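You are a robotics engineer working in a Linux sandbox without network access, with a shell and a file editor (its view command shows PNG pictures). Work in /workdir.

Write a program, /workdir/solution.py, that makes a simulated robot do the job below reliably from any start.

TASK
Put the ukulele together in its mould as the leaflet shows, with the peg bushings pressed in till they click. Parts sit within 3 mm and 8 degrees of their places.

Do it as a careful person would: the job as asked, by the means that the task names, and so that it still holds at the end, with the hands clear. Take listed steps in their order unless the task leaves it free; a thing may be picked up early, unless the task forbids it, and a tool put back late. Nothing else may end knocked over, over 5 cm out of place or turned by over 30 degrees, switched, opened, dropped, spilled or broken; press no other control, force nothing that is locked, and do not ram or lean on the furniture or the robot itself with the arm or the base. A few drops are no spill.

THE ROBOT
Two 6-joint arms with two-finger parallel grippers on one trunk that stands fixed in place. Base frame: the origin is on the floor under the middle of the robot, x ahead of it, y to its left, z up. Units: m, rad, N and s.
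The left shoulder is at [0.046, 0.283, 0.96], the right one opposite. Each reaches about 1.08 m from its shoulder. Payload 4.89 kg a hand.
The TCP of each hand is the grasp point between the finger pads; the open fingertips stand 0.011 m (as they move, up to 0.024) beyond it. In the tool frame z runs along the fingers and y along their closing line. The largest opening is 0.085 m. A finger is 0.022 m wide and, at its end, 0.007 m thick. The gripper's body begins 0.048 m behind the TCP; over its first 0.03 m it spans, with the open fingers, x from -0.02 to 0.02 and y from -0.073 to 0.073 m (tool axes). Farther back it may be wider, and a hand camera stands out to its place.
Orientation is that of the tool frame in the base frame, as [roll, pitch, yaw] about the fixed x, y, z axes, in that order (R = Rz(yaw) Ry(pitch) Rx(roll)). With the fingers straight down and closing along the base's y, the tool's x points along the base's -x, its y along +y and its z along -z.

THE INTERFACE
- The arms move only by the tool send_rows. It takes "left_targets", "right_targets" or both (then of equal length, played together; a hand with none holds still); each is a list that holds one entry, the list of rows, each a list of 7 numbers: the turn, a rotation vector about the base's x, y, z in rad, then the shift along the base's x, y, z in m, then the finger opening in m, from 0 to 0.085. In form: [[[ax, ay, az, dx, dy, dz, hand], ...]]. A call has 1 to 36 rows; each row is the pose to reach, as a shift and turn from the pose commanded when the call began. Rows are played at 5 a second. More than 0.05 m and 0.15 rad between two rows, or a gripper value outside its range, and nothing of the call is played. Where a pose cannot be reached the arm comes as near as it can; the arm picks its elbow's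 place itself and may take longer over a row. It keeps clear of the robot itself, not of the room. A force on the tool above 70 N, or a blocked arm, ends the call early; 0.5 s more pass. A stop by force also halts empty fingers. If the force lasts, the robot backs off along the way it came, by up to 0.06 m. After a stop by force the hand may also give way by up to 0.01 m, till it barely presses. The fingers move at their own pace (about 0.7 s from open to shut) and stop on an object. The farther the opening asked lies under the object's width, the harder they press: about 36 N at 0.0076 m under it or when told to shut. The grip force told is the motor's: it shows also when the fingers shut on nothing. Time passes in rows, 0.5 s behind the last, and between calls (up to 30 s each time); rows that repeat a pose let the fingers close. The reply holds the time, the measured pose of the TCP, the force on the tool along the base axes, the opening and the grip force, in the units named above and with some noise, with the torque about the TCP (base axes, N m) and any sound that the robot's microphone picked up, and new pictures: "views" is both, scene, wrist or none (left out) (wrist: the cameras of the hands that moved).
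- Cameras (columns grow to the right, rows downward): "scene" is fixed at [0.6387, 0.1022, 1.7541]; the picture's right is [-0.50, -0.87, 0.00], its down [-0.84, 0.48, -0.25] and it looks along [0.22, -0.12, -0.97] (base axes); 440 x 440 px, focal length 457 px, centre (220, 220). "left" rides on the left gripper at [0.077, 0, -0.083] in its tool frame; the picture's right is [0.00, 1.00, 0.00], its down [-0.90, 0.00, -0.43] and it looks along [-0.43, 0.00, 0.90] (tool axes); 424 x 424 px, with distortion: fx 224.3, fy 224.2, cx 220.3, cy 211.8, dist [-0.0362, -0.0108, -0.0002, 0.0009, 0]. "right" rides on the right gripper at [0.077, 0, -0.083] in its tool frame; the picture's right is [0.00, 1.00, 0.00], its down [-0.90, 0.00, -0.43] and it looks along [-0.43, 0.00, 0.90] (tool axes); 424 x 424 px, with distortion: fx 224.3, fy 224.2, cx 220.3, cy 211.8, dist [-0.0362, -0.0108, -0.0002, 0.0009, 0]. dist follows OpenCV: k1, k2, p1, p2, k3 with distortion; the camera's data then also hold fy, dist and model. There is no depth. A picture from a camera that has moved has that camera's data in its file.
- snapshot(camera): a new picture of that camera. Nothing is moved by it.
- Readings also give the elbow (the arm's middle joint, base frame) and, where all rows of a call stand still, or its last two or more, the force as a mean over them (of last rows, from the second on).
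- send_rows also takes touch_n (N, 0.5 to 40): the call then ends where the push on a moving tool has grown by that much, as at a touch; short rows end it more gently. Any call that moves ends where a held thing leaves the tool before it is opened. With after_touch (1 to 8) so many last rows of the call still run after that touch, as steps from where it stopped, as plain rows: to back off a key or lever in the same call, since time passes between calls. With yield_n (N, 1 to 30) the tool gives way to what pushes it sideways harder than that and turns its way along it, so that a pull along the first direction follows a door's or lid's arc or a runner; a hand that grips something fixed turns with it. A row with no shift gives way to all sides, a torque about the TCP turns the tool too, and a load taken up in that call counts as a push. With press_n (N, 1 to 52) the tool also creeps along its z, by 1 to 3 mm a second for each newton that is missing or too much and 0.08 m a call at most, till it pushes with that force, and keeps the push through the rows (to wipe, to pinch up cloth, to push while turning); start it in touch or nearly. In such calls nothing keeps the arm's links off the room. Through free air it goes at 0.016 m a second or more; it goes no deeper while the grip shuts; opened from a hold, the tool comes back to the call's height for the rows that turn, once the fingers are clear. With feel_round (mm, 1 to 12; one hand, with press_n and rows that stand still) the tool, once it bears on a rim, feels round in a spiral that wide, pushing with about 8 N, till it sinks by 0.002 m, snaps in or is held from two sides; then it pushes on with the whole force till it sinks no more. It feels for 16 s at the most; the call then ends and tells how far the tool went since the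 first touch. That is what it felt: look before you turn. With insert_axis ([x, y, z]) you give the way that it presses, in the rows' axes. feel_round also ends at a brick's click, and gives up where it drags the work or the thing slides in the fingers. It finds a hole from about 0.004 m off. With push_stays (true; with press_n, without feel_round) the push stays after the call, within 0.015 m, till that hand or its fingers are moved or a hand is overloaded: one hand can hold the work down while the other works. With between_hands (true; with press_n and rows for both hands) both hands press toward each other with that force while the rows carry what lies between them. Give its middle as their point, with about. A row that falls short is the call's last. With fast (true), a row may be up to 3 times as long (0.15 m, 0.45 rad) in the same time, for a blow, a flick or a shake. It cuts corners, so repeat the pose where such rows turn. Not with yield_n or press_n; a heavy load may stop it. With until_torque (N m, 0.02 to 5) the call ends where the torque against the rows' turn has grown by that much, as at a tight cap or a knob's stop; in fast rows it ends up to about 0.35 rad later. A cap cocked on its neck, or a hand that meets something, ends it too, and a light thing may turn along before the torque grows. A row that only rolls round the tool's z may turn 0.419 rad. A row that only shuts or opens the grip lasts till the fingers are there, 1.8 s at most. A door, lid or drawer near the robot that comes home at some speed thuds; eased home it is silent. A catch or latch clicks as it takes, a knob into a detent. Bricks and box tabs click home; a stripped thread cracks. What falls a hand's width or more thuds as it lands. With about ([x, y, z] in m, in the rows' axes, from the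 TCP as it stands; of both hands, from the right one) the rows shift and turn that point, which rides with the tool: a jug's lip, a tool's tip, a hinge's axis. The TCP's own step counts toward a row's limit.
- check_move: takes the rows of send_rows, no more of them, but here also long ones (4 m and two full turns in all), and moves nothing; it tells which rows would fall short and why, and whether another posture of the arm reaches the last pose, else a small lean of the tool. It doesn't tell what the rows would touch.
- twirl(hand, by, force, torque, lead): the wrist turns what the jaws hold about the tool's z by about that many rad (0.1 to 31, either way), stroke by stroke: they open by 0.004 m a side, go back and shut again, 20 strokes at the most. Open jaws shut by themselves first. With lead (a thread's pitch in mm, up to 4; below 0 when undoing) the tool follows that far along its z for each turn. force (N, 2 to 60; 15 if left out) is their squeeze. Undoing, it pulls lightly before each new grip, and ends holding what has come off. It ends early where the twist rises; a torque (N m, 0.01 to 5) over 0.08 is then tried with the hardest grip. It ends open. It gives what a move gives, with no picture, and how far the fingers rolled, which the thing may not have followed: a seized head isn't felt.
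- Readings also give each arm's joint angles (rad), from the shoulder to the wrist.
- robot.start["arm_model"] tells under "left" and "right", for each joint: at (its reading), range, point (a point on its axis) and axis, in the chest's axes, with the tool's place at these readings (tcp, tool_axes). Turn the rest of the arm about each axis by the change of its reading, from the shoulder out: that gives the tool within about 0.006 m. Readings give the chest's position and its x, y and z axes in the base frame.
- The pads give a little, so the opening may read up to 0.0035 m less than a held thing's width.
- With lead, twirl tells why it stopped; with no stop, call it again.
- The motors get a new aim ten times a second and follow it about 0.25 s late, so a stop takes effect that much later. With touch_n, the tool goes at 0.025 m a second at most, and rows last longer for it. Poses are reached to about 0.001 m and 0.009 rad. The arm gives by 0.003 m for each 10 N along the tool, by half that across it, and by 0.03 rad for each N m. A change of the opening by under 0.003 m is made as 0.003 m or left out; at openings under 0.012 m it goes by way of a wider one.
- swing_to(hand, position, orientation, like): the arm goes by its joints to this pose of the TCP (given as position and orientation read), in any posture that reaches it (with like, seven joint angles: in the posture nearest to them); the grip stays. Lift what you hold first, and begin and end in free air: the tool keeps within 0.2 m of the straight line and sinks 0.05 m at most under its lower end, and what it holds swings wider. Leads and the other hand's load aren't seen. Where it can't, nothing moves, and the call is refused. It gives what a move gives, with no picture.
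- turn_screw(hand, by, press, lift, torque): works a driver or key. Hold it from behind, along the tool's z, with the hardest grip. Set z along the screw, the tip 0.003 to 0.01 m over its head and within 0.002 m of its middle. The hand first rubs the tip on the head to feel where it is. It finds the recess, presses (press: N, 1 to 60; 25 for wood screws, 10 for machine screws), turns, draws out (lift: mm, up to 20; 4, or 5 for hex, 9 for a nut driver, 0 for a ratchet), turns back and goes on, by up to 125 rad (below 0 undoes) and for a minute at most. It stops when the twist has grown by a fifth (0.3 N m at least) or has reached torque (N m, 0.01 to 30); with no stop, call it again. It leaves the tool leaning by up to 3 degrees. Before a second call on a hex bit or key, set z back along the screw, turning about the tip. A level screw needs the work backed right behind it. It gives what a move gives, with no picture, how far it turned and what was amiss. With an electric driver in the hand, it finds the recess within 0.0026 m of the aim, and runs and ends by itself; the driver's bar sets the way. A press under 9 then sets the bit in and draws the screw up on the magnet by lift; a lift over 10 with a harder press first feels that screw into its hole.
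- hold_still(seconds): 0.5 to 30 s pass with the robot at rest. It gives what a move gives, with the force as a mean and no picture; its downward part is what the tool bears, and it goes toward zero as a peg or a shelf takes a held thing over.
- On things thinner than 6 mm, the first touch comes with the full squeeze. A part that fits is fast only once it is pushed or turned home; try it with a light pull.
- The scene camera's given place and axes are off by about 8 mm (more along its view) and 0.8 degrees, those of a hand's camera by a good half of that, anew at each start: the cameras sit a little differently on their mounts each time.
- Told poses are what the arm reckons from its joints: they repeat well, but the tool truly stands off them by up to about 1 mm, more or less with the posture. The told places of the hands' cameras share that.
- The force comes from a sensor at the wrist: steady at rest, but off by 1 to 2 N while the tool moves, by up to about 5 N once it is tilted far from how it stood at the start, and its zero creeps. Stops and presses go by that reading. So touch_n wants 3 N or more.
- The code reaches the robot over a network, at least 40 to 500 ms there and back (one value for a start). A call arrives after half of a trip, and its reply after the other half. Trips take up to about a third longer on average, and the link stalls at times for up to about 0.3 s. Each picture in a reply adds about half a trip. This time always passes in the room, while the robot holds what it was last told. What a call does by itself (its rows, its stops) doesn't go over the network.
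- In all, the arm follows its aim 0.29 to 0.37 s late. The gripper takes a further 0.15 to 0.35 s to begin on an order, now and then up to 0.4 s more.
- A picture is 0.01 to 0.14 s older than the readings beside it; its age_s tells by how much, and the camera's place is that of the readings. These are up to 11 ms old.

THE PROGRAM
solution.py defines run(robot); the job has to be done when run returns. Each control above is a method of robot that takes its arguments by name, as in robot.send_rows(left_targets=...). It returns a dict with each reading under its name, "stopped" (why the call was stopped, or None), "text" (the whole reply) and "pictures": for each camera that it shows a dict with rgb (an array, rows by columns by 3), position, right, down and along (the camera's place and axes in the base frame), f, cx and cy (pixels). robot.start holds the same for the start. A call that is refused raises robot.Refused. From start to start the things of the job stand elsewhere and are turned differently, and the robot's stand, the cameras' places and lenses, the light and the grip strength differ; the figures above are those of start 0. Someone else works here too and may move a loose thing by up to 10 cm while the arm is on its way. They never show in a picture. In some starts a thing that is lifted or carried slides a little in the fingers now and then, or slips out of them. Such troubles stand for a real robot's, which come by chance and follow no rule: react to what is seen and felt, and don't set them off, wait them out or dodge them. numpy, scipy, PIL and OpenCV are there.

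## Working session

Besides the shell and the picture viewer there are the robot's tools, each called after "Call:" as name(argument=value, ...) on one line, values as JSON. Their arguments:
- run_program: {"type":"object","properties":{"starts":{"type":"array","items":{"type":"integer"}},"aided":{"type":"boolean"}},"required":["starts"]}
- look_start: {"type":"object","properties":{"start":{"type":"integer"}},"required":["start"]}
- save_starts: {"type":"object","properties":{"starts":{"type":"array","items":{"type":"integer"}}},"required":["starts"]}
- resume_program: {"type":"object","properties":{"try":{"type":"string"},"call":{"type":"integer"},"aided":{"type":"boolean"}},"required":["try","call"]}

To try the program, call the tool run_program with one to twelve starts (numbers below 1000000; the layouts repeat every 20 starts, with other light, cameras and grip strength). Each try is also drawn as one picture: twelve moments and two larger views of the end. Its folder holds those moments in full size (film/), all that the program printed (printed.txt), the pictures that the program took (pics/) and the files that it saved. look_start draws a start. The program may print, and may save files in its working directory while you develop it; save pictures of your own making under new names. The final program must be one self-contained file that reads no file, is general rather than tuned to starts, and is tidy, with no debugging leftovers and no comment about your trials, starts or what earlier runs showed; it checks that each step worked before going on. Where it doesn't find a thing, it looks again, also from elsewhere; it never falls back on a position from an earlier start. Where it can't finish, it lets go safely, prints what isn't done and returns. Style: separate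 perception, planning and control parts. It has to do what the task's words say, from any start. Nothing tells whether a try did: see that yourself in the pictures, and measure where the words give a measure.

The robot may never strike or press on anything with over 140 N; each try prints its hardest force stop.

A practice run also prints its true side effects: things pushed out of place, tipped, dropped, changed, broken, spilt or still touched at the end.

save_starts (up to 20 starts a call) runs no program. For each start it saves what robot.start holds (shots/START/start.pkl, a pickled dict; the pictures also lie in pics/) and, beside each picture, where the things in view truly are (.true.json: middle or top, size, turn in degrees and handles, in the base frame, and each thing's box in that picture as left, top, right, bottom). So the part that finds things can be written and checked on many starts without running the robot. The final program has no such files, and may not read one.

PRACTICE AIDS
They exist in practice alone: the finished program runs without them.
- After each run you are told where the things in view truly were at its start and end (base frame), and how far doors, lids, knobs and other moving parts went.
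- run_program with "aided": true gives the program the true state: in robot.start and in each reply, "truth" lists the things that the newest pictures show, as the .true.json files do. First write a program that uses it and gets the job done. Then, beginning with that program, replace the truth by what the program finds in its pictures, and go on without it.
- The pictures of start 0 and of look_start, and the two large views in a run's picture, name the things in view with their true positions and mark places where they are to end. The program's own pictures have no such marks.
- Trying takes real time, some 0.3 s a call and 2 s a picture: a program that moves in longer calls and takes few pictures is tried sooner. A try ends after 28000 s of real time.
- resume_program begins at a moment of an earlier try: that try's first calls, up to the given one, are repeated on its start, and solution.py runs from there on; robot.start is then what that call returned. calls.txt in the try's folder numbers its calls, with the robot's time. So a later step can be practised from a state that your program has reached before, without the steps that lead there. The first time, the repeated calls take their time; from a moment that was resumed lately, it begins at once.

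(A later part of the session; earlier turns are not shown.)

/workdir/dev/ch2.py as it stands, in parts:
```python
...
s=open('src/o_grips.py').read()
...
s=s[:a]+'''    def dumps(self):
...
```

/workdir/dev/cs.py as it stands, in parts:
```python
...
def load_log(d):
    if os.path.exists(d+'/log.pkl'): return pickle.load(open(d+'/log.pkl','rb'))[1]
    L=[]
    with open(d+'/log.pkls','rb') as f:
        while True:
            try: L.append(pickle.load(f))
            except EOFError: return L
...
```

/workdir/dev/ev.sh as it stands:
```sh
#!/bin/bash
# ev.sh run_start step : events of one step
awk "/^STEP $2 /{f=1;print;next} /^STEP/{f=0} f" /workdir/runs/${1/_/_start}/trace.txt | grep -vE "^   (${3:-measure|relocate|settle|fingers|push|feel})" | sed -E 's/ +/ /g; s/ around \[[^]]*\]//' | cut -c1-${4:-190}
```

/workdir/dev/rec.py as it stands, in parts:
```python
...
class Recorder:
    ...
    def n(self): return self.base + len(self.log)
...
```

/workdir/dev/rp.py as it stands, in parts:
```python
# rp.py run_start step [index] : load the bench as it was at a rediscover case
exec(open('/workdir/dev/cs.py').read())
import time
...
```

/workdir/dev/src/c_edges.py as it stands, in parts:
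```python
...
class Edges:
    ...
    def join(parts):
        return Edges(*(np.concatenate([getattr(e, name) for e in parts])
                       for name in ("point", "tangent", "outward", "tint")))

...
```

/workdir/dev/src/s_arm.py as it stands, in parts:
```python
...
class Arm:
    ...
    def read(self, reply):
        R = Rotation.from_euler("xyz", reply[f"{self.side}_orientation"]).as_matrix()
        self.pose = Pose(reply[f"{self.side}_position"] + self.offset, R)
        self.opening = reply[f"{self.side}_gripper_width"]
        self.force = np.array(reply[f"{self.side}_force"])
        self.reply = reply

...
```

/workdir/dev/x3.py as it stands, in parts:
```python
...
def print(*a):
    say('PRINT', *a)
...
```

```bash
cd /workdir/dev; for s in 219 220 222; do ./ev.sh 046_$s 14 'settle|fingers|push' 170| head -40; done
```

```text
STEP 14 nut call 518 t 1372.7 cpu 272 MB 472
 plan left nut [ 776.6 -114.6 754.6] yaw0.4 up[0. 0. 1.] | B [0 0] w4 lean14 az-90 | B [0 0] w4 lean14 az0 call 518
 relocate [-0.26 -1.28 0.16 -0.01 0.17 -9.13] m0.87 a0.70 n39
 feel 4 asked -10.2 went [ 0.3 0.1 -10.1] False F [ 0.3 0.6 -0.4] w 0.014
 measure_held [-0.11 0.04 -0.01 0.95 0.14 -2.21] m0.75 a0.87 n51
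 sight moved [0.22 0.3 0.24] [ 0.03 -0.04 -0.16] ('truth', [-0.5, 0.3, 0.7], 3, 0)
 measure_host [-0.7 1.36 0.26 0.06 0.01 -0.79] m0.73 a0.82 n44
 measure_host [ 0.88 1.37 0.27 0.06 -0.05 0.23] m0.61 a0.64 n44
 measure_host [ 0.62 1.39 0.27 0.06 -0. -0.82] m0.64 a0.59 n44
 measure_host [-0.72 1.36 0.26 0.06 0. -0.81] m0.70 a0.82 n44
 measure_host [-1.14 1.34 0.26 0.06 0.04 -0.14] m0.64 a0.73 n44
 measure_host [-0.76 -1.19 -0.22 -0.05 0.08 -1.38] m0.52 a0.73 n44
 measure_host [ 0.62 -0.8 -0.15 -0.03 0.03 -0.13] m0.43 a0.41 n44
 feel 4 asked -9.0 went [-0.1 0.2 -6.6] True F [-0.7 0.9 0.9] w 0.005
 lower True [ 0.08 -0.07 1.29]
 measure_host [-0.03 1.08 0.23 0.06 -0.13 0.61] m1.00 a1.00 n22
 measure_seated [-0.56 -1.4 -0.08 0.11 0.04 0.34] m0.46 a0.54 n39
PRINT nut: the nut does not show in its place
 measure_host [ 0. 0.02 -0. -0. -0. -0. ] m1.00 a1.00 n22
 measure_seated [-1.41 -0.52 -0.05 -0.02 -0.74 4.35] m0.74 a0.92 n43
 measure_host [ 0. -0.02 -0. -0. 0.11 -1.36] m1.00 a1.00 n22
 measure_seated [-0.99 -0.95 -0.04 -0.02 -0.08 1.39] m0.49 a0.64 n43
 measure_host [-0. -0.07 0.01 -0. -0.07 -0.98] m0.91 a0.91 n22
 measure_seated [ 0.22 -0.23 -0.03 -0.03 0.01 0.82] m0.51 a0.64 n43
 found 0.72 nut [959.5 185.6 812.3] yaw-260.6 up[-0.04 -0.4 0.92] True TRUTH [([961.0, 189.0, 812.0], 90.0, 27)] cpu 6 call 542
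 found 0.62 nut [959.5 190.9 811.7] yaw-90.1 up[0. 0. 1.] True TRUTH [([961.0, 189.0, 812.0], 90.0, 27)] cpu 7 call 542
 found 0.04 nut [934.9 81.3 755.7] yaw-1.6 up[-0. 0. 1.] True TRUTH [([961.0, 189.0, 812.0], 90.0, 27)] cpu 4 call 570
 found 0.00 None None TRUTH [([961.0, 189.0, 812.0], 90.0, 27)] cpu 10 call 570
 found 0.27 nut [ 642.1 -177.6 741.7] yaw-0.1 up[-1. -0. -0.] True TRUTH [([961.0, 189.0, 812.0], 90.0, 27)] cpu 2 call 577
 found 0.16 nut [ 666.1 -198.8 743.7] yaw-267.9 up[-0. 0. 1.] True TRUTH [([961.0, 189.0, 812.0], 90.0, 27)] cpu 3 call 577
 found 0.39 nut [939. 15. 815.6] yaw-181.6 up[ 0. -0. 1.] True TRUTH [([961.0, 189.0, 812.0], 90.0, 27)] cpu 3 call 584
 found 0.15 nut [983. 31.1 815.6] yaw-2.1 up[0. 0. 1.] True TRUTH [([961.0, 189.0, 812.0], 90.0, 27)] cpu 4 call 584
 found 0.37 nut [932.2 18.7 809.8] yaw-2.0 up[-1. 0. -0.] True TRUTH [([961.0, 189.0, 812.0], 90.0, 27)] cpu 4 call 590
 found 0.25 nut [934.5 20.9 811.7] yaw-2.1 up[-0. -0. 1.] True TRUTH [([961.0, 189.0, 812.0], 90.0, 27)] cpu 3 call 590
 plan left nut [959.5 185.6 812.3] yaw-260.6 up[-0.04 -0.4 0.92] | B [0 0] w4 lean38 az6 | B [0 0] w4 lean14 az0 call 590
 relocate [-0.23 0.04 0.07 0.01 -0.02 -9.03] m0.33 a0.29 n84
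PRINT nut: the nut does not show where it was
 measure_host [ 0.21 -0.22 -0.22 0.08 0.22 -0.91] m0.91 a0.95 n44
 measure_seated [-1.4 -0.39 -0.04 -0.07 -0.77 1.34] m0.72 a0.88 n43
 measure_host [-0. 0.02 0. -0. 0.09 -1.04] m0.91 a0.91 n22
STEP 14 nut call 405 t 1010.7 cpu 116 MB 470
 plan left nut [ 777.4 -115.1 756.6] yaw-0.0 up[ 0. -0. 1.] | B [0 0] w4 lean14 az-90 | B [0 0] w4 lean14 az-1 call 405
 relocate [ 0.52 0.16 0.13 -0.02 0. -0.03] m1.00 a1.00 n39
 feel 4 asked -10.3 went [ 0. 0. -10.8] False F [ 0.2 -0.8 0.8] w 0.0137
 measure_held [-0.03 0.33 -0.08 -1.33 -1.23 -1.25] m0.88 a0.93 n49
 sight moved [ 0.02 -0.16 -0.36] [-0.14 -0.14 -0.17] ('truth', [-0.2, -0.1, -1.0], 0, 0)
 measure_host [-0.73 0.65 0.12 0.03 0.03 -1.3 ] m0.95 a0.91 n44
 feel 4 asked -9.1 went [-0.2 0.3 -7.4] True F [-0.1 -0.5 0.4] w 0.0048
 lower True [0.25 0.02 0.77]
 measure_host [-0.02 0.69 0.15 0.04 0.08 -0.35] m1.00 a1.00 n22
 measure_seated [ 0.09 -1.64 -0.03 0.12 0.02 -10.84] m0.79 a0.67 n39
PRINT nut: the nut does not show in its place
 measure_host [ 0.01 0.55 -0.03 -0. 0.06 1.03] m1.00 a1.00 n22
 measure_seated [ 0.45 0.4 0.09 0.11 -0.12 -0.67] m0.56 a0.74 n43
 measure_host [-0.01 0.34 0.02 0. 0.02 -0.34] m1.00 a1.00 n22
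 measure_seated [ 0.08 0.25 -0.05 -0.03 -0.49 -2.62] m1.00 a1.00 n43
 measure_host [ 0. 0.15 -0.01 0. -0.01 -0.09] m1.00 a1.00 n22
 measure_seated [-0.15 0.27 -0.01 0.09 0.91 12.56] m0.86 a0.99 n43
STEP 14 nut call 418 t 974.7 cpu 131 MB 462
 plan left nut [ 777.1 -114.1 755.1] yaw0.2 up[0. 0. 1.] | B [0 0] w4 lean14 az-90 | B [0 0] w4 lean14 az-0 call 418
 relocate [-0.17 -0.48 0.13 -0.01 0.21 0.09] m0.90 a0.79 n39
 feel 4 asked -10.0 went [ 0. -0.2 -9.8] False F [-1.9 1.5 -1.5] w 0.0145
 FORCED 0.17585529143860956
PRINT nut: the part slipped out of the fingers
 SLIP nut after 6.8 s [31.3 61. 8.8] call 431
 found 0.89 nut [807.2 -53.3 758.9] yaw14.2 up[-0.12 -0.03 0.99] True TRUTH [([808.0, -55.0, 758.0], 14.0, 0)] cpu 9 call 439
 plan left nut [807.2 -53.3 758.9] yaw14.2 up[-0.12 -0.03 0.99] | B [0 0] w4 lean16 az-102 | B [0 0] w4 lean12 az-0 call 439
 relocate [ 0.05 0.32 0.2 -0.02 0.05 -3.2 ] m0.50 a0.72 n84
 feel 4 asked -11.9 went [ -0.1 0. -12.2] False F [-1.1 0. -1. ] w 0.0139
 feel 15 asked 6.0 went [0. 0.2 6.3] False F [-1. 0.7 -1.8] w 0.0053
 measure_held [ 1.21 -0.16 0.12 0.83 0.33 0.98] m0.67 a0.81 n48
 sight moved [ 1.42 -0.02 0.18] [-0.03 -0.05 -0.01] ('truth', [-0.4, 0.3, -1.1], 7, 0)
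 measure_host [-0.63 0.66 0.12 0.03 -0.28 1.45] m0.91 a0.91 n44
 feel 4 asked -9.0 went [ 0.3 -0.1 -5.4] False F [-0.4 1.1 3.6] w 0.0053
 lower True [-0.09 -0.46 1.71]
 measure_host [-0.01 0.56 0.12 0.03 0.02 -0.11] m1.00 a1.00 n22
 measure_seated [-0.81 -0.29 -0.1 0.01 0.03 5.22] m0.64 a0.64 n39
PRINT nut: the nut does not show in its place
 measure_host [ 0. 0.07 -0. -0. -0.06 -1.19] m1.00 a1.00 n22
 measure_seated [ 1.65 0.86 0.08 -0.07 0.1 2.43] m0.53 a0.61 n43
 measure_host [ 0. -0.03 -0. -0. 0.12 -1.48] m0.95 a0.95 n22
 measure_seated [-1.69 0.62 0.01 0. 0.71 19.23] m0.70 a0.72 n43
 measure_host [ 0. 0.01 -0. -0. -0.08 -1.06] m0.95 a0.95 n22
 measure_seated [-0.55 1.08 -0.02 -0.03 0.07 5.73] m0.53 a0.74 n43
```

```bash
cd /workdir/dev; ./ev.sh 046_217 3 'settle|fingers|push|measure' 200; ./ev.sh 046_218 6 'settle|fingers|push|measure' 200 | head -20; ./ev.sh 046_219 16 | head -30
```

```text
STEP 3 tuning peg call 224 t 615.7 cpu 131 MB 283
 plan left tuning peg [813.1 12.7 770.1] yaw-90.1 up[0. 0. 1.] | A [0 0] w12 lean26 az-75 | A [0 0] w12 lean26 az-75 call 224
 relocate [0.27 0.28 0.11 0.07 0.1 0. ] m0.81 a0.85 n57
 feel 4 asked -17.5 went [ 0. -0.1 -17.8] False F [-0.5 -0.2 0.1] w 0.0216
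 FORCED 0.8743089238465727
PRINT tuning peg: the part slipped out of the fingers
 SLIP tuning peg after 14.2 s [111.3 260.4 48.4] call 234
 found 0.55 tuning peg [923.5 273.1 777. ] yaw-88.7 up[0. 0. 1.] True TRUTH [([920.0, 271.0, 764.0], -95.0, 27)] cpu 10 call 242
 found 0.41 tuning peg [975. 256.6 802.2] yaw86.0 up[0. 0. 1.] True TRUTH [([920.0, 271.0, 764.0], -95.0, 27)] cpu 13 call 242
 found 0.37 tuning peg [1029.2 -223. 801.9] yaw71.9 up[-0.93 -0. -0.38] True TRUTH [([813.0, -71.0, 769.0], -90.0, 0)] cpu 7 call 291
 found 0.45 tuning peg [1031.9 -254.2 760.7] yaw-87.9 up[0. 0.84 0.54] True TRUTH [([813.0, -71.0, 769.0], -90.0, 0)] cpu 6 call 291
 plan left tuning peg [923.5 273.1 777. ] yaw-88.7 up[0. 0. 1.] | B -0.0 w5 lean10 az1 | B -0.0 w5 lean10 az-0 call 291
 relocate [0.55 0.07 0.09 0.02 0.14 0. ] m0.20 a0.21 n149
PRINT tuning peg: the tuning peg does not show where it was
 found 0.53 tuning peg [923.2 273. 777.1] yaw-264.4 up[ 0. -0. 1.] True TRUTH [([920.0, 271.0, 764.0], -95.0, 27)] cpu 11 call 303
 found 0.48 tuning peg [975.3 256.4 801.8] yaw-90.2 up[ 0. -0. 1.] True TRUTH [([920.0, 271.0, 764.0], -95.0, 27)] cpu 14 call 303
 found 0.33 tuning peg [1001.7 -247.2 817.5] yaw-94.6 up[0.15 0.1 0.98] True TRUTH [([813.0, -71.0, 769.0], -90.0, 0)] cpu 6 call 330
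 found 0.41 tuning peg [1007.6 -261.7 758.6] yaw-5.9 up[ 0. 1. -0.] True TRUTH [([813.0, -71.0, 769.0], -90.0, 0)] cpu 6 call 330
 found 0.43 tuning peg [1043.2 -256.8 758.6] yaw-179.4 up[0. 1. 0.] True TRUTH [([813.0, -71.0, 769.0], -90.0, 0)] cpu 6 call 358
 found 0.37 tuning peg [1031.2 -254.4 760.4] yaw-87.9 up[-0. 0.88 0.47] True TRUTH [([813.0, -71.0, 769.0], -90.0, 0)] cpu 6 call 358
 plan left tuning peg [923.2 273. 777.1] yaw-264.4 up[ 0. -0. 1.] | B -0.0 w5 lean10 az6 | B -0.0 w5 lean10 az-0 call 358
 relocate [-0.68 -0.41 0.08 0.04 0.03 0. ] m0.27 a0.23 n146
 feel 4 asked -17.1 went [ 0.1 0. -17. ] False F [ 0.1 -0.1 1.2] w 0.0144
PRINT tuning peg: the fingers missed the tuning peg
 found 0.51 tuning peg [922. 272.9 777. ] yaw-90.4 up[-0. -0. 1.] True TRUTH [([920.0, 271.0, 764.0], -95.0, 27)] cpu 9 call 374
 found 0.50 tuning peg [862.2 232.1 783.7] yaw-4.9 up[ 0. 1. -0.] True TRUTH [([920.0, 271.0, 764.0], -95.0, 27)] cpu 10 call 374
 found 0.45 tuning peg [1042.7 -256.7 758.4] yaw-178.7 up[0. 1. 0.] True TRUTH [([813.0, -71.0, 769.0], -90.0, 0)] cpu 6 call 423
 found 0.38 tuning peg [1032. -254. 761.3] yaw-88.9 up[0. 0.84 0.55] True TRUTH [([813.0, -71.0, 769.0], -90.0, 0)] cpu 6 call 423
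 drag left tuning peg [922. 272.9 777. ] yaw-90.4 up[-0. -0. 1.] lean5 az0 [ -0. -25. 0.] call 425
 feel 3.0 asked -17.0 went [ 0.2 0.2 -17.2] False F [ 0.4 -0.6 0.3] w 0.0
 found 0.50 tuning peg [921.9 272.6 776.9] yaw-87.4 up[-0. 0. 1.] True TRUTH [([920.0, 271.0, 764.0], -95.0, 27)] cpu 13 call 434
 found 0.41 tuning peg [861.3 232.3 783.8] yaw-182.6 up[0. 1. 0.] True TRUTH [([920.0, 271.0, 764.0], -95.0, 27)] cpu 11 call 434
 found 0.33 tuning peg [1041. -250.5 758.8] yaw0.4 up[ 0. 1. -0.] True TRUTH [([813.0, -71.0, 769.0], -90.0, 0)] cpu 7 call 461
 found 0.37 tuning peg [1027.5 -240.1 801.2] yaw0.6 up[ 0. 0.66 -0.75] True TRUTH [([813.0, -71.0, 769.0], -90.0, 0)] cpu 8 call 461
 found 0.47 tuning peg [1043.1 -256.7 758.6] yaw-177.6 up[0. 1. 0.] True TRUTH [([813.0, -71.0, 769.0], -90.0, 0)] cpu 8 call 489
 found 0.45 tuning peg [1032.1 -254.9 761.5] yaw-85.8 up[0. 0.84 0.54] True TRUTH [([813.0, -71.0, 769.0], -90.0, 0)] cpu 6 call 489
 plan left tuning peg [921.9 272.6 776.9] yaw-87.4 up[-0. 0. 1.] | B 8.0 w5 lean35 az3 | B 8.0 w5 lean35 az-0 call 489
 relocate [-0.13 -0.53 -0.06 0.04 -0.12 0. ] m0.25 a0.18 n167
 feel 4 asked -17.5 went [ 0.2 0.2 -17.8] False F [0.5 0.2 0.6] w 0.0144
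PRINT tuning peg: the fingers missed the tuning peg
 found 0.64 tuning peg [921.9 271. 765.2] yaw-89.6 up[0. 0. 1.] True TRUTH [([920.0, 271.0, 764.0], -95.0, 27)] cpu 14 call 505
 found 0.39 tuning peg [975. 256.5 802. ] yaw-90.2 up[-0. -0. 1.] True TRUTH [([920.0, 271.0, 764.0], -95.0, 27)] cpu 11 call 505
 plan left tuning peg [921.9 271. 765.2] yaw-89.6 up[0. 0. 1.] | B 5.0 w5 lean15 az0 | B 5.0 w5 lean15 az-0 call 526
 relocate [-0.31 0.06 -0.25 0.06 -0.26 0. ] m0.26 a0.21 n149
PRINT tuning peg: the tuning peg does not show where it was
 found 0.64 tuning peg [921.6 270.8 765.1] yaw62.7 up[-0. -0. 1.] True TRUTH [([920.0, 271.0, 764.0], -95.0, 27)] cpu 11 call 538
 found 0.40 tuning peg [975. 256.4 802.2] yaw-89.8 up[-0. -0. 1.] True TRUTH [([920.0, 271.0, 764.0], -95.0, 27)] cpu 13 call 538
 plan left tuning peg [921.6 270.8 765.1] yaw62.7 up[-0. -0. 1.] | B 8.0 w5 lean15 az-27 | B 8.0 w5 lean15 az-0 call 559
 relocate [ 0.15 0.04 -0.29 -0.02 -0.01 0. ] m0.33 a0.20 n147
 feel 4 asked -17.3 went [ -0.2 0. -17.7] False F [0.8 0.4 0.3] w 0.0144
 feel 15 asked 11.9 went [ 0.3 0.1 11.9] False F [ 0.2 0.1 -0.3] w 0.0053
 sight moved [ 0.78 -0.42 0.33] [-0.14 -0.02 0.06] ('truth', [-1.1, -0.1, -1.7], 28, 0)
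 feel 4 asked -14.1 went [ 0.5 0.8 -3. ] True F [0.7 0.2 0.7] w 0.0053
 lower True [ 0.11 -0.3 4.35]
PRINT tuning peg: the tuning peg does not show in its place
 found 0.76 tuning peg [980.6 260.8 784. ] yaw-260.5 up[-0. 1. 0.] True TRUTH [([981.0, 261.0, 784.0], -80.0, 81)] cpu 11 call 595
 found 0.79 tuning peg [980.3 261.7 783.7] yaw-257.6 up[0. 1. 0.] True TRUTH [([981.0, 261.0, 784.0], -80.0, 81)] cpu 13 call 595
 detour tuning peg [980.3 261.7 783.7] yaw-257.6 up[0. 1. 0.] ('left', 'B 5.0 w5 lean20 az12', 'B 5.0 w5 lean20 az-0', 'tuning peg [705.1 265.6 746.7] yaw90.0 up[0. 1. 0.]') cpu 0
 relocate [ 0.31 -0.44 0.52 0.11 -0. 10.35] m0.44 a0.40 n195
 feel 4 asked -16.0 went [ 0.3 -0.2 -16.5] False F [-0.2 0.3 1.3] w 0.0139
 feel 15 asked 6.0 went [ 0.1 -0.2 6.4] False F [0.3 0.2 0.7] w 0.0053
 feel 2.5 asked -10.8 went [ 0.2 -0.1 -6.1] True F [0.7 0. 1.6] w 0.0053
 found 0.92 tuning peg [705.9 262.9 747.1] yaw-91.8 up[ 0. 1. -0.] True TRUTH [([706.0, 263.0, 746.0], -92.0, 90)] cpu 8 call 613
 plan left tuning peg [705.9 262.9 747.1] yaw-91.8 up[ 0. 1. -0.] | A -8.0 w5 lean45 az178 | B -8.0 w5 lean45 az-0 call 613
 relocate [ 0.15 -0.1 -0.02 -0.05 -0. -1.01] m0.50 a0.56 n204
 feel 4 asked -12.1 went [ -0.5 0. -12.1] False F [-0.2 -0.2 -0.1] w 0.0144
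 feel 15 asked 6.0 went [0. 0. 6.1] False F [-0.2 -0.3 -0.1] w 0.0048
 sight moved [0.22 0.6 0.02] [-0. 0.07 0.13] ('truth', [0.6, -0.0, -0.3], 1, 0)
 feel 4 asked -14.1 went [-0.1 0. -2.4] True F [0. 0.8 0.7] w 0.0048
 ! the left tool went since the first touch: [-0.0008, 0.0001, -0.0021]
 round (1,) went [-0.9 0. -1.9] F [-0.2 0.2 7.9] dt 17.0
 lower False [0.12 0.06 7.66]
 feel 15 asked 2.2 went [-0.7 0. 1.6] False F [-0.3 0.6 0. ] w 0.0053
 sight moved [0.61 0.27 0.12] [-0.05 0.05 0.07] ('truth', [0.2, -0.9, 2.2], 4, 0)
 feel 4 asked -14.1 went [-0.2 -0.1 -4.9] True F [-0.2 0.3 1.1] w 0.0053
 ! the left tool went since the first touch: [-0.001, 0.0002, -0.0025]
 round (2,) went [-0.8 0. -2.3] F [-1.6 -0.3 7.8] dt 16.9
 lower True [1.54 0.37 4.34]
PRINT tuning peg: the tuning peg does not show in its place
 found 0.85 tuning peg [948.7 257.5 784.2] yaw-89.2 up[0. 1. 0.] True TRUTH [([948.0, 258.0, 783.0], -90.0, 90)] cpu 11 call 687
 found 0.86 tuning peg [948.7 257.5 784.2] yaw-89.2 up[0. 1. 0.] True TRUTH [([948.0, 258.0, 783.0], -90.0, 90)] cpu 12 call 687
PRINT TROUBLE 3 the tuning peg could not be put in
STEP 6 tuning peg call 194 t 500.6 cpu 76 MB 291
 plan left tuning peg [813.9 -28.1 770.4] yaw-90.0 up[0. 0. 1.] | A [0 0] w12 lean22 az-75 | A [0 0] w12 lean22 az-75 call 194
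 relocate [ 0.51 0.06 0.08 -0.07 -0.1 0. ] m0.81 a0.83 n54
 feel 4 asked -16.8 went [ 0. -0.2 -16.5] False F [0.1 0.9 1. ] w 0.0216
 FORCED 0.8443421424242792
PRINT tuning peg: the part slipped out of the fingers
 SLIP tuning peg after 14.3 s [ 98.2 262.6 53.2] call 204
 found 0.88 tuning peg [918.5 277.7 747.2] yaw-15.3 up[ 0. 1. -0.] True TRUTH [([918.0, 277.0, 748.0], -16.0, 80)] cpu 16 call 212
 found 0.88 tuning peg [918.5 277.7 747.2] yaw-15.3 up[ 0. 1. -0.] True TRUTH [([918.0, 277.0, 748.0], -16.0, 80)] cpu 18 call 212
 detour tuning peg [918.5 277.7 747.2] yaw-15.3 up[ 0. 1. -0.] None cpu 10
PRINT tuning peg: there is no way to take the tuning peg
 found 0.78 tuning peg [918.8 277.4 751.1] yaw-196.6 up[0. 0.98 0.2 ] True TRUTH [([918.0, 277.0, 748.0], -16.0, 80)] cpu 17 call 219
 found 0.79 tuning peg [918.8 277.4 751. ] yaw-196.6 up[0. 0.98 0.2 ] True TRUTH [([918.0, 277.0, 748.0], -16.0, 80)] cpu 18 call 219
 detour tuning peg [918.8 277.4 751. ] yaw-196.6 up[0. 0.98 0.2 ] None cpu 9
PRINT tuning peg: there is no way to take the tuning peg
 found 0.81 tuning peg [918.8 277.3 750.7] yaw-196.5 up[-0. 0.98 0.2 ] True TRUTH [([918.0, 277.0, 748.0], -16.0, 80)] cpu 13 call 226
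 found 0.81 tuning peg [918.8 277.3 750.3] yaw-196.5 up[0. 0.98 0.2 ] True TRUTH [([918.0, 277.0, 748.0], -16.0, 80)] cpu 12 call 226
 detour tuning peg [918.8 277.3 750.7] yaw-196.5 up[-0. 0.98 0.2 ] None cpu 5
PRINT tuning peg: there is no way to take the tuning peg
 found 0.76 tuning peg [918.8 277.6 750.6] yaw-196.7 up[-0. 0.99 0.16] True TRUTH [([918.0, 277.0, 748.0], -16.0, 80)] cpu 15 call 233
STEP 16 bridge pin call 721 t 1895.4 cpu 453 MB 630
 plan right bridge pin [775.7 60.7 758.4] yaw-0.0 up[-0. 0. 1.] | A [0 0] w7 lean14 az0 | A [0 0] w7 lean14 az-14 call 721
 sight moved [1.3 0.47 0.17] [-0.41 -4.05 0.02] ('truth', [1.3, -1.1, 0.7], 5, 4)
PRINT bridge pin: the arm fell short
 ! stopped in row 32 (right hand): the held thing left the tool; the commanded pose is now the measured one
PRINT bridge pin: the part slipped out of the fingers
 found 0.94 bridge pin [807.1 -58.7 756.5] yaw-185.9 up[0. 1. 0.07] True TRUTH [([808.0, -60.0, 757.0], -28.0, 85)] cpu 10 call 740
 plan right bridge pin [807.1 -58.7 756.5] yaw-185.9 up[0. 1. 0.07] | B 9.0 w7 lean31 az-96 | A 9.0 w7 lean55 az75 call 740
 sight moved [0.2 1.24 0.79] [-0.02 0.09 0.13] ('truth', [1.9, -1.7, 0.0], 1, 0)
 ! the right tool went since the first touch: [-0.0001, -0.0016, -0.0125] stopped in row 2 (right hand): it sank and bears again, or is held from two sides; the commanded pose is now the mea
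 round (1,) went [ -0.4 -1.3 -12.4] F [-0.7 -1.9 1.3] dt 7.9
 lower True [-0.2 2.74 9.81]
```

```bash
cd /workdir/dev; ./ev.sh 046_219 14 'settle|fingers|push|measure' 170| tail -n +19 | cut -c1-170 | head -40; cat > /tmp/a.py <<'E'
exec(open('/workdir/dev/cs.py').read())
for d in sorted(glob.glob('/workdir/runs/04[3-6]_*')):
    if not os.path.exists(d+'/log.pkls'): continue
    try: L=load_log(d)
    except Exception as e: print(d,e); continue
    T=[(k,t) for k,(m,kw,r) in enumerate(L) for t in r.get('truth',[]) if 'nut' in t['name'] and t['centre'][0]>.95 and t['centre'][2]<.815 and abs(t['centre'][1]-.189)<.005]
    tr=open(d+'/trace.txt').read(); s=tr[tr.find('STEP 14'):tr.find('STEP 15')] if 'STEP 14' in tr else ''
    print(d[-12:],[ (np.round(np.array(t['centre'])*1e3).tolist(),t['tilt']) for k,t in T[:1]+T[-1:]], [l.strip()[6:] for l in s.split('\n') if l.startswith('   lower')], [l.split()[-2] for l in s.split('\n') if 'measure_seated' in l][:5])
E
python /tmp/a.py; grep -n "NUT" src/e_kit.py
```

```text
 plan left nut [959.5 185.6 812.3] yaw-260.6 up[-0.04 -0.4 0.92] | B [0 0] w4 lean38 az6 | B [0 0] w4 lean14 az0 call 590
 relocate [-0.23 0.04 0.07 0.01 -0.02 -9.03] m0.33 a0.29 n84
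PRINT nut: the nut does not show where it was
 found 0.64 nut [959.3 185.6 812.9] yaw-261.3 up[-0. -0.44 0.9 ] True TRUTH [([961.0, 189.0, 812.0], 90.0, 27)] cpu 8 call 601
 found 0.48 nut [959.4 185.8 809.1] yaw-76.6 up[-0.11 -0.25 0.96] True TRUTH [([961.0, 189.0, 812.0], 90.0, 27)] cpu 9 call 601
 found 0.13 nut [933.5 64.2 755.8] yaw-0.8 up[0. 0. 1.] True TRUTH [([961.0, 189.0, 812.0], 90.0, 27)] cpu 3 call 629
 found 0.21 nut [933.4 61.9 809.6] yaw-1.7 up[-1. -0. -0.] True TRUTH [([961.0, 189.0, 812.0], 90.0, 27)] cpu 6 call 629
 found 0.50 nut [938.9 15. 815.7] yaw-182.0 up[-0. -0. 1.] True TRUTH [([961.0, 189.0, 812.0], 90.0, 27)] cpu 5 call 635
 found 0.41 nut [971.8 5.2 815.5] yaw-175.2 up[-0. -0. 1.] True TRUTH [([961.0, 189.0, 812.0], 90.0, 27)] cpu 6 call 635
 plan left nut [959.3 185.6 812.9] yaw-261.3 up[-0. -0.44 0.9 ] | B [0 0] w4 lean38 az8 | B [0 0] w4 lean12 az0 call 635
 relocate [ 0.28 -0.29 -0.01 0.01 -0.01 -1.03] m0.37 a0.51 n84
 feel 4 asked -19.2 went [ 0.4 -0.4 -18.2] False F [-0.6 1.3 3.8] w 0.014
 feel 15 asked 10.2 went [0. 0.1 7.3] False F [-1.1 6.2 -0.4] w 0.005
 sight moved [ 8.4 0.09 -3.12] [0.03 3.28 0.04] ('truth', [-8.4, -0.7, 0.8], 32, 3)
 feel 4 asked -9.0 went [ 0. 0. -0.3] True F [-0.9 1.1 1.5] w 0.0047
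 ! the left tool went since the first touch: [-0.0008, 0.0003, -0.0057] stopped in row 2 (left hand): it sank and bears again, or is held from two sides; the commanded po
 round (1,) went [-0.7 0.2 -5.8] F [-0.2 0.9 1.4] dt 2.6
 lower True [-0.04 0.79 -0.51]
PRINT nut: the nut does not show in its place
 found 0.92 nut [951.4 190.1 810.9] yaw-90.5 up[ 0. -0. 1.] True TRUTH [([953.0, 189.0, 811.0], 89.0, 0)] cpu 6 call 662
 detour nut [951.4 190.1 810.9] yaw-90.5 up[ 0. -0. 1.] ('left', 'A -8.0 w35 lean35 az-91', 'A -8.0 w35 lean35 az-180', 'nut [730. 319.5 755.8] yaw-180.0 up[0. 0. 1.]') c
 relocate [ 0.44 0.67 0.27 0.01 -0.26 -1.02] m0.93 a1.00 n85
 feel 4 asked -10.0 went [ 0.3 -0.1 -9.7] False F [ 1.3 0.4 -0.7] w 0.0446
 feel 15 asked 6.0 went [-0.2 0.1 5.8] False F [ 1.3 0.3 -1.4] w 0.036
 feel 2.5 asked -9.0 went [ 0.3 -0.2 -5.2] True F [-0.1 1. 0.1] w 0.036
 found 0.87 nut [728.7 320. 755.8] yaw-0.2 up[-0.08 -0. 1. ] True TRUTH [([731.0, 319.0, 756.0], 0.0, 0)] cpu 3 call 681
 found 0.85 nut [728.8 320.1 754.7] yaw-180.0 up[ 0. -0. 1.] False TRUTH [([731.0, 319.0, 756.0], 0.0, 0)] cpu 4 call 681
 plan left nut [728.7 320. 755.8] yaw-0.2 up[-0.08 -0. 1. ] | B [0 0] w4 lean15 az107 | B [0 0] w4 lean14 az0 call 681
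 relocate [ 0.25 0.01 -0.15 0.01 0.05 -2.51] m0.65 a0.24 n84
 feel 4 asked -11.1 went [ 0.1 0. -11.3] False F [-1.4 2. 0.6] w 0.0137
 feel 15 asked 6.0 went [0. 0.1 5.8] False F [-1.2 1.4 0.3] w 0.0047
 sight moved [1.26 0.14 0.04] [-0.17 0.15 -0.24] ('truth', [-1.2, 0.1, 1.7], 1, 0)
 feel 4 asked -9.0 went [ 0.2 -0.1 -6.5] False F [-0.7 1.2 4. ] w 0.0047
 lower True [-0.09 0.15 0.96]
PRINT nut: the nut does not show in its place
043_start180 [([961.0, 189.0, 811.0], 1), ([961.0, 188.0, 811.0], 0)] ['True [0.01 0.14 0.65]'] ['a0.79']
043_start182 [([961.0, 188.0, 811.0], 1), ([961.0, 190.0, 811.0], 0)] ['True [-0.35 -0.38 -0.  ]'] ['a0.75']
043_start185 [([960.0, 188.0, 812.0], 0), ([960.0, 189.0, 811.0], 0)] ['True [ 0.32 -0.26  0.57]'] ['a0.72']
043_start187 [] [] []
043_start191 [([959.0, 189.0, 811.0], 1), ([959.0, 189.0, 811.0], 0)] ['True [-0.69 -0.28 -0.04]'] ['a0.90']
043_start194 [([961.0, 189.0, 812.0], 1), ([961.0, 188.0, 811.0], 0)] ['True [ 0.02 -0.01  0.66]'] ['a0.47', 'a0.71', 'a1.00', 'a1.00']
044_start187 [] [] ['a0.77', 'a0.67', 'a0.64']
044_start192 [] [] []
044_start199 [] [] []
044_start203 [([960.0, 188.0, 811.0], 0), ([961.0, 188.0, 811.0], 0)] ['True [-0.24 -0.12  0.84]'] ['a0.74']
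044_start206 [([961.0, 190.0, 813.0], 2), ([961.0, 189.0, 812.0], 23)] ['True [-0.07 -0.01  2.11]'] ['a0.79']
044_start209 [([960.0, 188.0, 811.0], 180), ([961.0, 188.0, 811.0], 180)] ['True [-0.1   0.27  0.27]'] ['a0.75']
044_start210 [] [] []
045_start211 [([962.0, 189.0, 812.0], 5), ([962.0, 189.0, 811.0], 0)] ['True [-0.13 -0.12  1.66]'] ['a0.75']
045_start212 [([960.0, 189.0, 812.0], 1), ([960.0, 189.0, 811.0], 0)] ['True [ 0.2  -0.16  0.17]'] ['a0.75']
045_start213 [] [] []
045_start214 [([959.0, 190.0, 812.0], 1), ([959.0, 189.0, 811.0], 0)] ['True [-0.11 -0.1   0.61]'] ['a0.66', 'a0.68', 'a1.00', 'a1.00']
045_start215 [] [] []
045_start216 [([960.0, 188.0, 812.0], 3), ([960.0, 189.0, 811.0], 0)] ['True [-0.03  0.4   0.01]'] ['a0.80']
046_start217 [([961.0, 190.0, 812.0], 0), ([961.0, 190.0, 811.0], 0)] ['True [-0.32 -0.3   1.64]'] ['a0.75']
046_start218 [] [] []
046_start219 [([961.0, 191.0, 813.0], 2), ([961.0, 188.0, 812.0], 29)] ['True [ 0.08 -0.07  1.29]', 'True [-0.04  0.79 -0.51]', 'True [-0.09  0.15  0.96]'] ['a0.54', 'a0.92', 'a0.64', 'a0.64', 'a0.88']
046_start220 [([960.0, 188.0, 811.0], 0), ([960.0, 188.0, 811.0], 0)] ['True [0.25 0.02 0.77]'] ['a0.67', 'a0.74', 'a1.00', 'a0.99']
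046_start221 [([961.0, 189.0, 811.0], 1), ([961.0, 189.0, 811.0], 0)] ['True [ 0.13 -0.34 -0.39]'] ['a0.97']
046_start222 [([961.0, 191.0, 813.0], 7), ([961.0, 189.0, 812.0], 33)] ['True [-0.09 -0.46  1.71]'] ['a0.64', 'a0.61', 'a0.72', 'a0.74']
046_start223 [([960.0, 188.0, 811.0], 1), ([960.0, 188.0, 811.0], 0)] ['True [ 0.07 -0.27 -0.17]'] ['a0.79']
046_start224 [([959.0, 190.0, 814.0], 0), ([959.0, 189.0, 811.0], 0)] ['True [-0.2   0.15  0.97]'] ['a0.71']
278:NUT, SADDLE = BARS = (draw_bar("nut", 4.8, 35.5, 9.5, Pinch((0, 0, 7.3), X, 4.8, 3, sight=50)),
326:              Step(NUT, FRETBOARD, (-117.35, 0, 0), 5, [(0, -15), (0, 15)], early=1.5, sunk=3,
```

```bash
cd /workdir/dev; cat > tilts.py <<'E'
# tilts.py pattern : last true pose of every part near its seat
import sys,glob,os,pickle,numpy as np
def load(d):
    with open(d+'/log.pkls','rb') as f:
        while True:
            try: yield pickle.load(f)
            except Exception: return
for d in sorted(glob.glob('/workdir/runs/'+sys.argv[1])):
    if not os.path.exists(d+'/log.pkls'): continue
    last={}
    for k,(m,kw,r) in enumerate(load(d)):
        for t in r.get('truth',[]):
            c=np.array(t['centre'])*1e3
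            if 920<c[0]<1000 and 775<c[2]<822 and -200<c[1]<300 and t['name'].split()[-1] in 'brace soundboard neck peg bushing fretboard bridge nut saddle pin'.split():
                key=(t['name'],round(c[0]/8),round(c[1]/12))
                for o in [o for o in last if o[0]==t['name'] and np.linalg.norm(last[o][0][:2]-c[:2])<6]: del last[o]
                last[key]=(c,t['yaw'],t['tilt'],k)
    by={}
    for (n,*_),(c,y,t,k) in last.items(): by.setdefault(n.split()[-1],[]).append('%d'%t+('y%d'%y if n.split()[-1] in('peg',) else ''))
    print(d[-12:],' '.join('%s:%s'%(n,','.join(v)) for n,v in sorted(by.items())))
E
python tilts.py '04[3-6]_*'; sed -n 255,333p src/e_kit.py; grep -n -i "ridge\b" src/e_kit.py
```

```text
043_start180 brace:0,0,0,0 bridge:0,0 bushing:0,0,0,0 fretboard:0,0 neck:0 nut:0 peg:0y-90,0y-90,0y-90,0y-90,0y-90,0y-90,0y-90,0y-90,0y-90 pin:0,0,0,0 saddle:0 soundboard:0
043_start182 brace:0,0,0,0 bridge:0,0 bushing:0,0,0,0 fretboard:0 neck:0 nut:0 peg:0y-90,0y-90,0y-90,0y-90,0y-90,0y-90,0y-90,0y-90 pin:0,0,0,0 saddle:0 soundboard:0
043_start185 brace:0,0,0,0 bridge:0,0 bushing:0,0,0,0 fretboard:0,0 neck:0 nut:0 peg:1y-90,1y-90,0y-90,1y-90,0y-90,0y-90,0y-90,0y-90 pin:0,0,0,0 saddle:0 soundboard:4,1,0
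043_start187 
043_start191 brace:0,0 bridge:1,0 bushing:0,0,0,0 fretboard:1,0 neck:0 nut:0 peg:0y-90,0y-90,0y-90,0y-90,0y-90,1y-90,1y-90,0y-90 pin:0,0,0,0 saddle:0 soundboard:0
043_start194 brace:180,0,180,0 bridge:1,0 bushing:0,0,0 fretboard:1,0 neck:0 nut:0 peg:1y-90,0y-90,1y-90,1y-90,0y-90,0y-90,0y-90,0y-90 pin:0,0,0,0 saddle:0 soundboard:0
044_start187 brace:0,1,0,0 bridge:0,0 bushing:0,0,0 fretboard:0,0 neck:0 nut:2 peg:0y-90,0y-90,0y-90,0y-90,0y-90,0y-90,0y-90 pin:0,0,0,0 saddle:12 soundboard:0
044_start192 brace:0,0,0,0 bridge:0,0,0 bushing:0,0,0 neck:0 peg:0y-90,0y-90,1y-76,0y-90,0y-89,0y-90,0y-90,0y-90 soundboard:0
044_start199 brace:0,180,0,180 bridge:1,0 bushing:0,0,0,0,0 neck:0 peg:0y-90,0y-75,0y-90,1y-92,0y-90,0y-91,0y-89,0y-90,0y-90 pin:0,0,0,0 saddle:0 soundboard:1,0
044_start203 brace:0,1,0,0 bridge:0,0 bushing:0,0,0,0 fretboard:2,0 neck:4,0 nut:0 peg:1y-90,1y-90,0y-90,0y-90,0y-90,0y-90,0y-90,0y-90 pin:1,0,0,0,0 saddle:0 soundboard:0
044_start206 brace:0,0,0,0 bridge:1,0 bushing:0,0,0 fretboard:1,0 neck:0 nut:23 peg:0y-90,0y-90,0y-90,0y-90,0y-90,0y-82,0y-90 soundboard:0
044_start209 brace:0,3,0,0 bridge:0,0 bushing:0,0,0,0,0 fretboard:0,0 neck:0 nut:180,180 peg:0y-90,0y-90,0y-90,0y-90,0y-90,0y-89,1y-90,0y-90 pin:2,0,0 saddle:0 soundboard:0
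044_start210 brace:1,0,0 bridge:0,0 bushing:0,0,0 neck:0 peg:0y-90,0y-90,0y-91,0y-90,0y-90,0y-90,0y-90,0y-90 soundboard:0
045_start211 brace:0,0,0,0 bridge:20,0,0 bushing:0,0,0,0 fretboard:0,0 neck:0 nut:0 peg:1y-90,1y-90,1y-90,1y-86,1y-90,0y-90,0y-90,0y-90 pin:0,0,0,0 saddle:0 soundboard:0
045_start212 brace:0,1,0,0 bridge:3,0 bushing:0,0,0,0 fretboard:0 neck:0 nut:0 peg:1y-90,0y-97,0y-90,0y-90,0y-90,0y-89,0y-90,0y-90 pin:0,0,0,0 saddle:0 soundboard:6,0
045_start213 brace:0,0,0,0 bushing:37,0,0,0 neck:0 peg:1y-90,0y-90,1y-75,4y-74,4y-75,18y-77,0y-90,0y-90,0y-90 soundboard:0
045_start214 brace:179,0,180,0 bridge:0,0 bushing:0,0,0,0 fretboard:1,0 neck:0 nut:0 peg:0y-87,0y-85,0y-90,1y-90,0y-90,0y-90,0y-88,1y-90 pin:0 soundboard:0
045_start215 brace:1,0,0,0 neck:0,93 peg:0y-90,0y-96,0y-90,0y-90,0y-90,0y-90,0y-90,6y-90 soundboard:6,0
045_start216 brace:180,0,180,0 bridge:0,0 bushing:0,0,0,0 fretboard:0,0 neck:0 nut:0 peg:0y-90,1y-61,0y-90,0y-90,0y-90,0y-90,0y-90,1y-90,0y-90 pin:0,0,0,0 soundboard:0
046_start217 brace:0,1,0,0 bridge:0,0 bushing:0,0,0,0 fretboard:0,0 neck:0 nut:0 peg:28y-99,41y-78,4y-74,5y-72,1y-80,90y-45,0y-90,90y-32,0y-90,0y-90 pin:0,0,0,0 saddle:0 soundboard:0
046_start218 brace:0,0,0,0 bushing:90,0,0,0 neck:0 peg:1y-90,1y-90,1y-90,1y-90,0y-90,0y-90,0y-90 soundboard:0
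046_start219 brace:0,1,0,0 bridge:0,0 bushing:0,0,0 fretboard:1,0 neck:0 nut:32,0,29 peg:0y-90,0y-90,0y-90,0y-90,0y-90,1y-90,0y-90 pin:0,0,0,0 saddle:0 soundboard:0
046_start220 brace:0,0,0,0 bridge:2,0 bushing:0,0,0,0 fretboard:1,0 neck:0 nut:0 peg:1y-90,0y-90,0y-89,0y-90,0y-90,0y-90 soundboard:0
046_start221 brace:180,0,180,0 bridge:1,0 bushing:0,0,0,0 fretboard:0,0 neck:0 nut:0 peg:0y-90,0y-90,0y-97,0y-91,0y-90,0y-90,0y-90 pin:0,0,0,0 saddle:0 soundboard:0
046_start222 brace:0,0,0,0 bridge:3,0 bushing:0,0,0,0 fretboard:0,0 neck:0 nut:7,33 peg:0y-90,0y-90,1y-90,0y-90,0y-90,0y-90 pin:0,0,0,0 saddle:0 soundboard:6,0
046_start223 brace:0,0,0,0 bridge:1,0 bushing:0,0,0,0 fretboard:0,0 neck:0 nut:0 peg:0y-90,0y-99,0y-90,0y-90,0y-90,0y-90,0y-90,0y-89 pin:0,0,0,0 saddle:0 soundboard:0
046_start224 brace:0,0,0,0 bridge:0,0 bushing:0,0,0,0 fretboard:0,0 neck:0 nut:0 peg:0y-90,0y-90,0y-90,0y-90,0y-90,0y-90,0y-90 pin:82,85,0,0,0,0 saddle:0 soundboard:0
    shape = Shape(Silhouette(pieces, DARKER), ring(0, 0, 2.8, PIN_DOT, LIGHTER, count=8))
    return Kind("bridge pin", shape, pieces, [Pinch((0, 0, 25.5), None, 7.8, 5, sight=28)], rests=(4,), pocket=10, turns=0,
                grain=1.0, falls=(X * 86 * DEG,), is_round=True, in_hand=Shape(Silhouette(pieces, EITHER, 0.7)),
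                side_pinches=[Pinch((0, 0, 25.5), X, 7.8, sight=28)])


def draw_tray():
    posts = [(x, 18) for x in (38, 74, 110, 146)]
    shape = Shape(box(0, 0, 341, 68, 14, np.array([0, -1.0, 1.0]), pitch=8, facing="none"),
                  *[ring(x, y, 4.5, 20, WARMER, count=8) for x, y in posts])
    return Kind("tray", shape, [block(0, 0, 341, 68, 0, 14), *[turned((5, 14), (5, 21), x=x, y=y) for x, y in posts]], grain=2)


def draw_rack():
    shape = Shape(*[box(x, 0, 10, 56, 8, REDDER, pitch=3) for x in (-40, 40)],
                  *both_sides([(-33, -9), (33, -9)], 4, WARMER, pitch=4))
    return Kind("rack", shape, stand_pieces(80, 56, 8), turns=2, grain=2, likeness=0.3)


MOULD, HOLLOW, TRAY, RACK = draw_mould(), draw_hollow(), draw_tray(), draw_rack()
SOUNDBOARD, NECK, FRETBOARD, BRIDGE = draw_soundboard(), draw_neck(), draw_fretboard(), draw_bridge()
SHORT_BRACE, LONG_BRACE = BRACES = draw_brace("short brace", 122), draw_brace("long brace", 158)
PEG, BUSHING, PIN = draw_peg(), draw_bushing(), draw_pin()
NUT, SADDLE = BARS = (draw_bar("nut", 4.8, 35.5, 9.5, Pinch((0, 0, 7.3), X, 4.8, 3, sight=50)),
                      draw_bar("saddle", 3, 49.6, 11.3, Pinch((0, 0, 8.8), X, 3, 3.6)))


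@dataclass(eq=False)
class Step:
    """One part's way into its host. All heights are in millimetres.

    The part meets its host at 'entry' above its seat, where its 'keys' have to be within
    'play' of their places. It may be let go as 'early' above its seat; with a 'drop' it is let
    go at least that high, and falls home. Once seated, it hides up to 'sunk'.
    With a 'lead', it goes down in that pose beside its seat's, and 'nudge' is the force (N) that helps it
    over a rim. It is sighted from its 'views': a step back, and steps along the host's x and y.
    """
    kind: Kind
    host: Kind
    place: tuple
    entry: float
    keys: list
    play: float = 0.25
    early: float = 0.0
    drop: float = 0.0
    sunk: float = 0.0
    lead: Pose | None = None
    views: tuple = ((22, 0, 0),)
    nudge: float = 8.0
    landmarks: Shape | None = None

    @property
    def seat(self):
        return Pose(np.array(self.place) * MM)


def leaflet():
    """The steps in the order of the leaflet."""
    steps = [Step(kind, MOULD, (x, 0, RIM - 11.7), 11.7, [(0, -y), (0, y)], play=0.4, early=1, sunk=11)
             for kind, (x, y) in zip(BRACES, NOTCHES)]
    steps += [Step(SOUNDBOARD, MOULD, (0, 0, RIM), 9.7, [(10, 0), (220, 0)], play=0.45, early=3.5)]
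    steps += [Step(PEG, MOULD, (x, y, NEST - 10.1), 10.1, [(-7, 0), (7, 0)], early=4.5, sunk=10.1)
              for x, y in PEG_PLACES]
    heel_clear = Pose(np.array([-0.5, 0, NECK_TOP]) * MM, turn(Y * DEG)) @ Pose(-Z * NECK_TOP * MM)
    steps += [Step(NECK, MOULD, (-0.3, 0, RIM + 2.5 - NECK_TOP), NECK_TOP, [(6, 0)], play=0.4, early=1,
                   lead=heel_clear, nudge=0, landmarks=draw_base_board())]
    steps += [Step(BUSHING, NECK, (x, y, HEAD_TOP - 6.8), 19.6, [(0, 0)], play=0.3, early=9, drop=9, sunk=6.8)
              for x, y in PEG_PLACES]
    steps += [Step(FRETBOARD, NECK, (-75.33, 0, NECK_TOP), 4.7, [(-95, 0), (61, 0)], play=0.3,
                   views=((130, 0, -36), (22, 0, -36)), landmarks=draw_neck_top()),
              Step(BRIDGE, SOUNDBOARD, (158.75, 0, 2.5), 4.5, [(0, -30), (0, 30)]),
              Step(NUT, FRETBOARD, (-117.35, 0, 0), 5, [(0, -15), (0, 15)], early=1.5, sunk=3,
                   views=((42, 0, 0),), landmarks=draw_nut_slot()),
              Step(SADDLE, BRIDGE, (-6, 0, BRIDGE_TOP - 5), 5, [(0, -24), (0, 24)], early=0.5, sunk=5,
                   views=((30, 0, 0),))]
    steps += [Step(PIN, BRIDGE, (5.55, y, BRIDGE_TOP - 22.3), 22.3, [(0, 0)], early=16, drop=8, sunk=22.3,
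                   views=((15, 26, 0),))
              for y in PIN_ROW]
    return steps
196:def draw_bridge():
202:    return Kind("bridge", shape, [body], pinches, rests=(0, 14), grain=1.5, falls=(Y * np.pi / 2, -Y * np.pi / 2, Y * np.pi),
256:    return Kind("bridge pin", shape, pieces, [Pinch((0, 0, 25.5), None, 7.8, 5, sight=28)], rests=(4,), pocket=10, turns=0,
275:SOUNDBOARD, NECK, FRETBOARD, BRIDGE = draw_soundboard(), draw_neck(), draw_fretboard(), draw_bridge()
325:              Step(BRIDGE, SOUNDBOARD, (158.75, 0, 2.5), 4.5, [(0, -30), (0, 30)]),
328:              Step(SADDLE, BRIDGE, (-6, 0, BRIDGE_TOP - 5), 5, [(0, -24), (0, 24)], early=0.5, sunk=5,
330:    steps += [Step(PIN, BRIDGE, (5.55, y, BRIDGE_TOP - 22.3), 22.3, [(0, 0)], early=16, drop=8, sunk=22.3,
```

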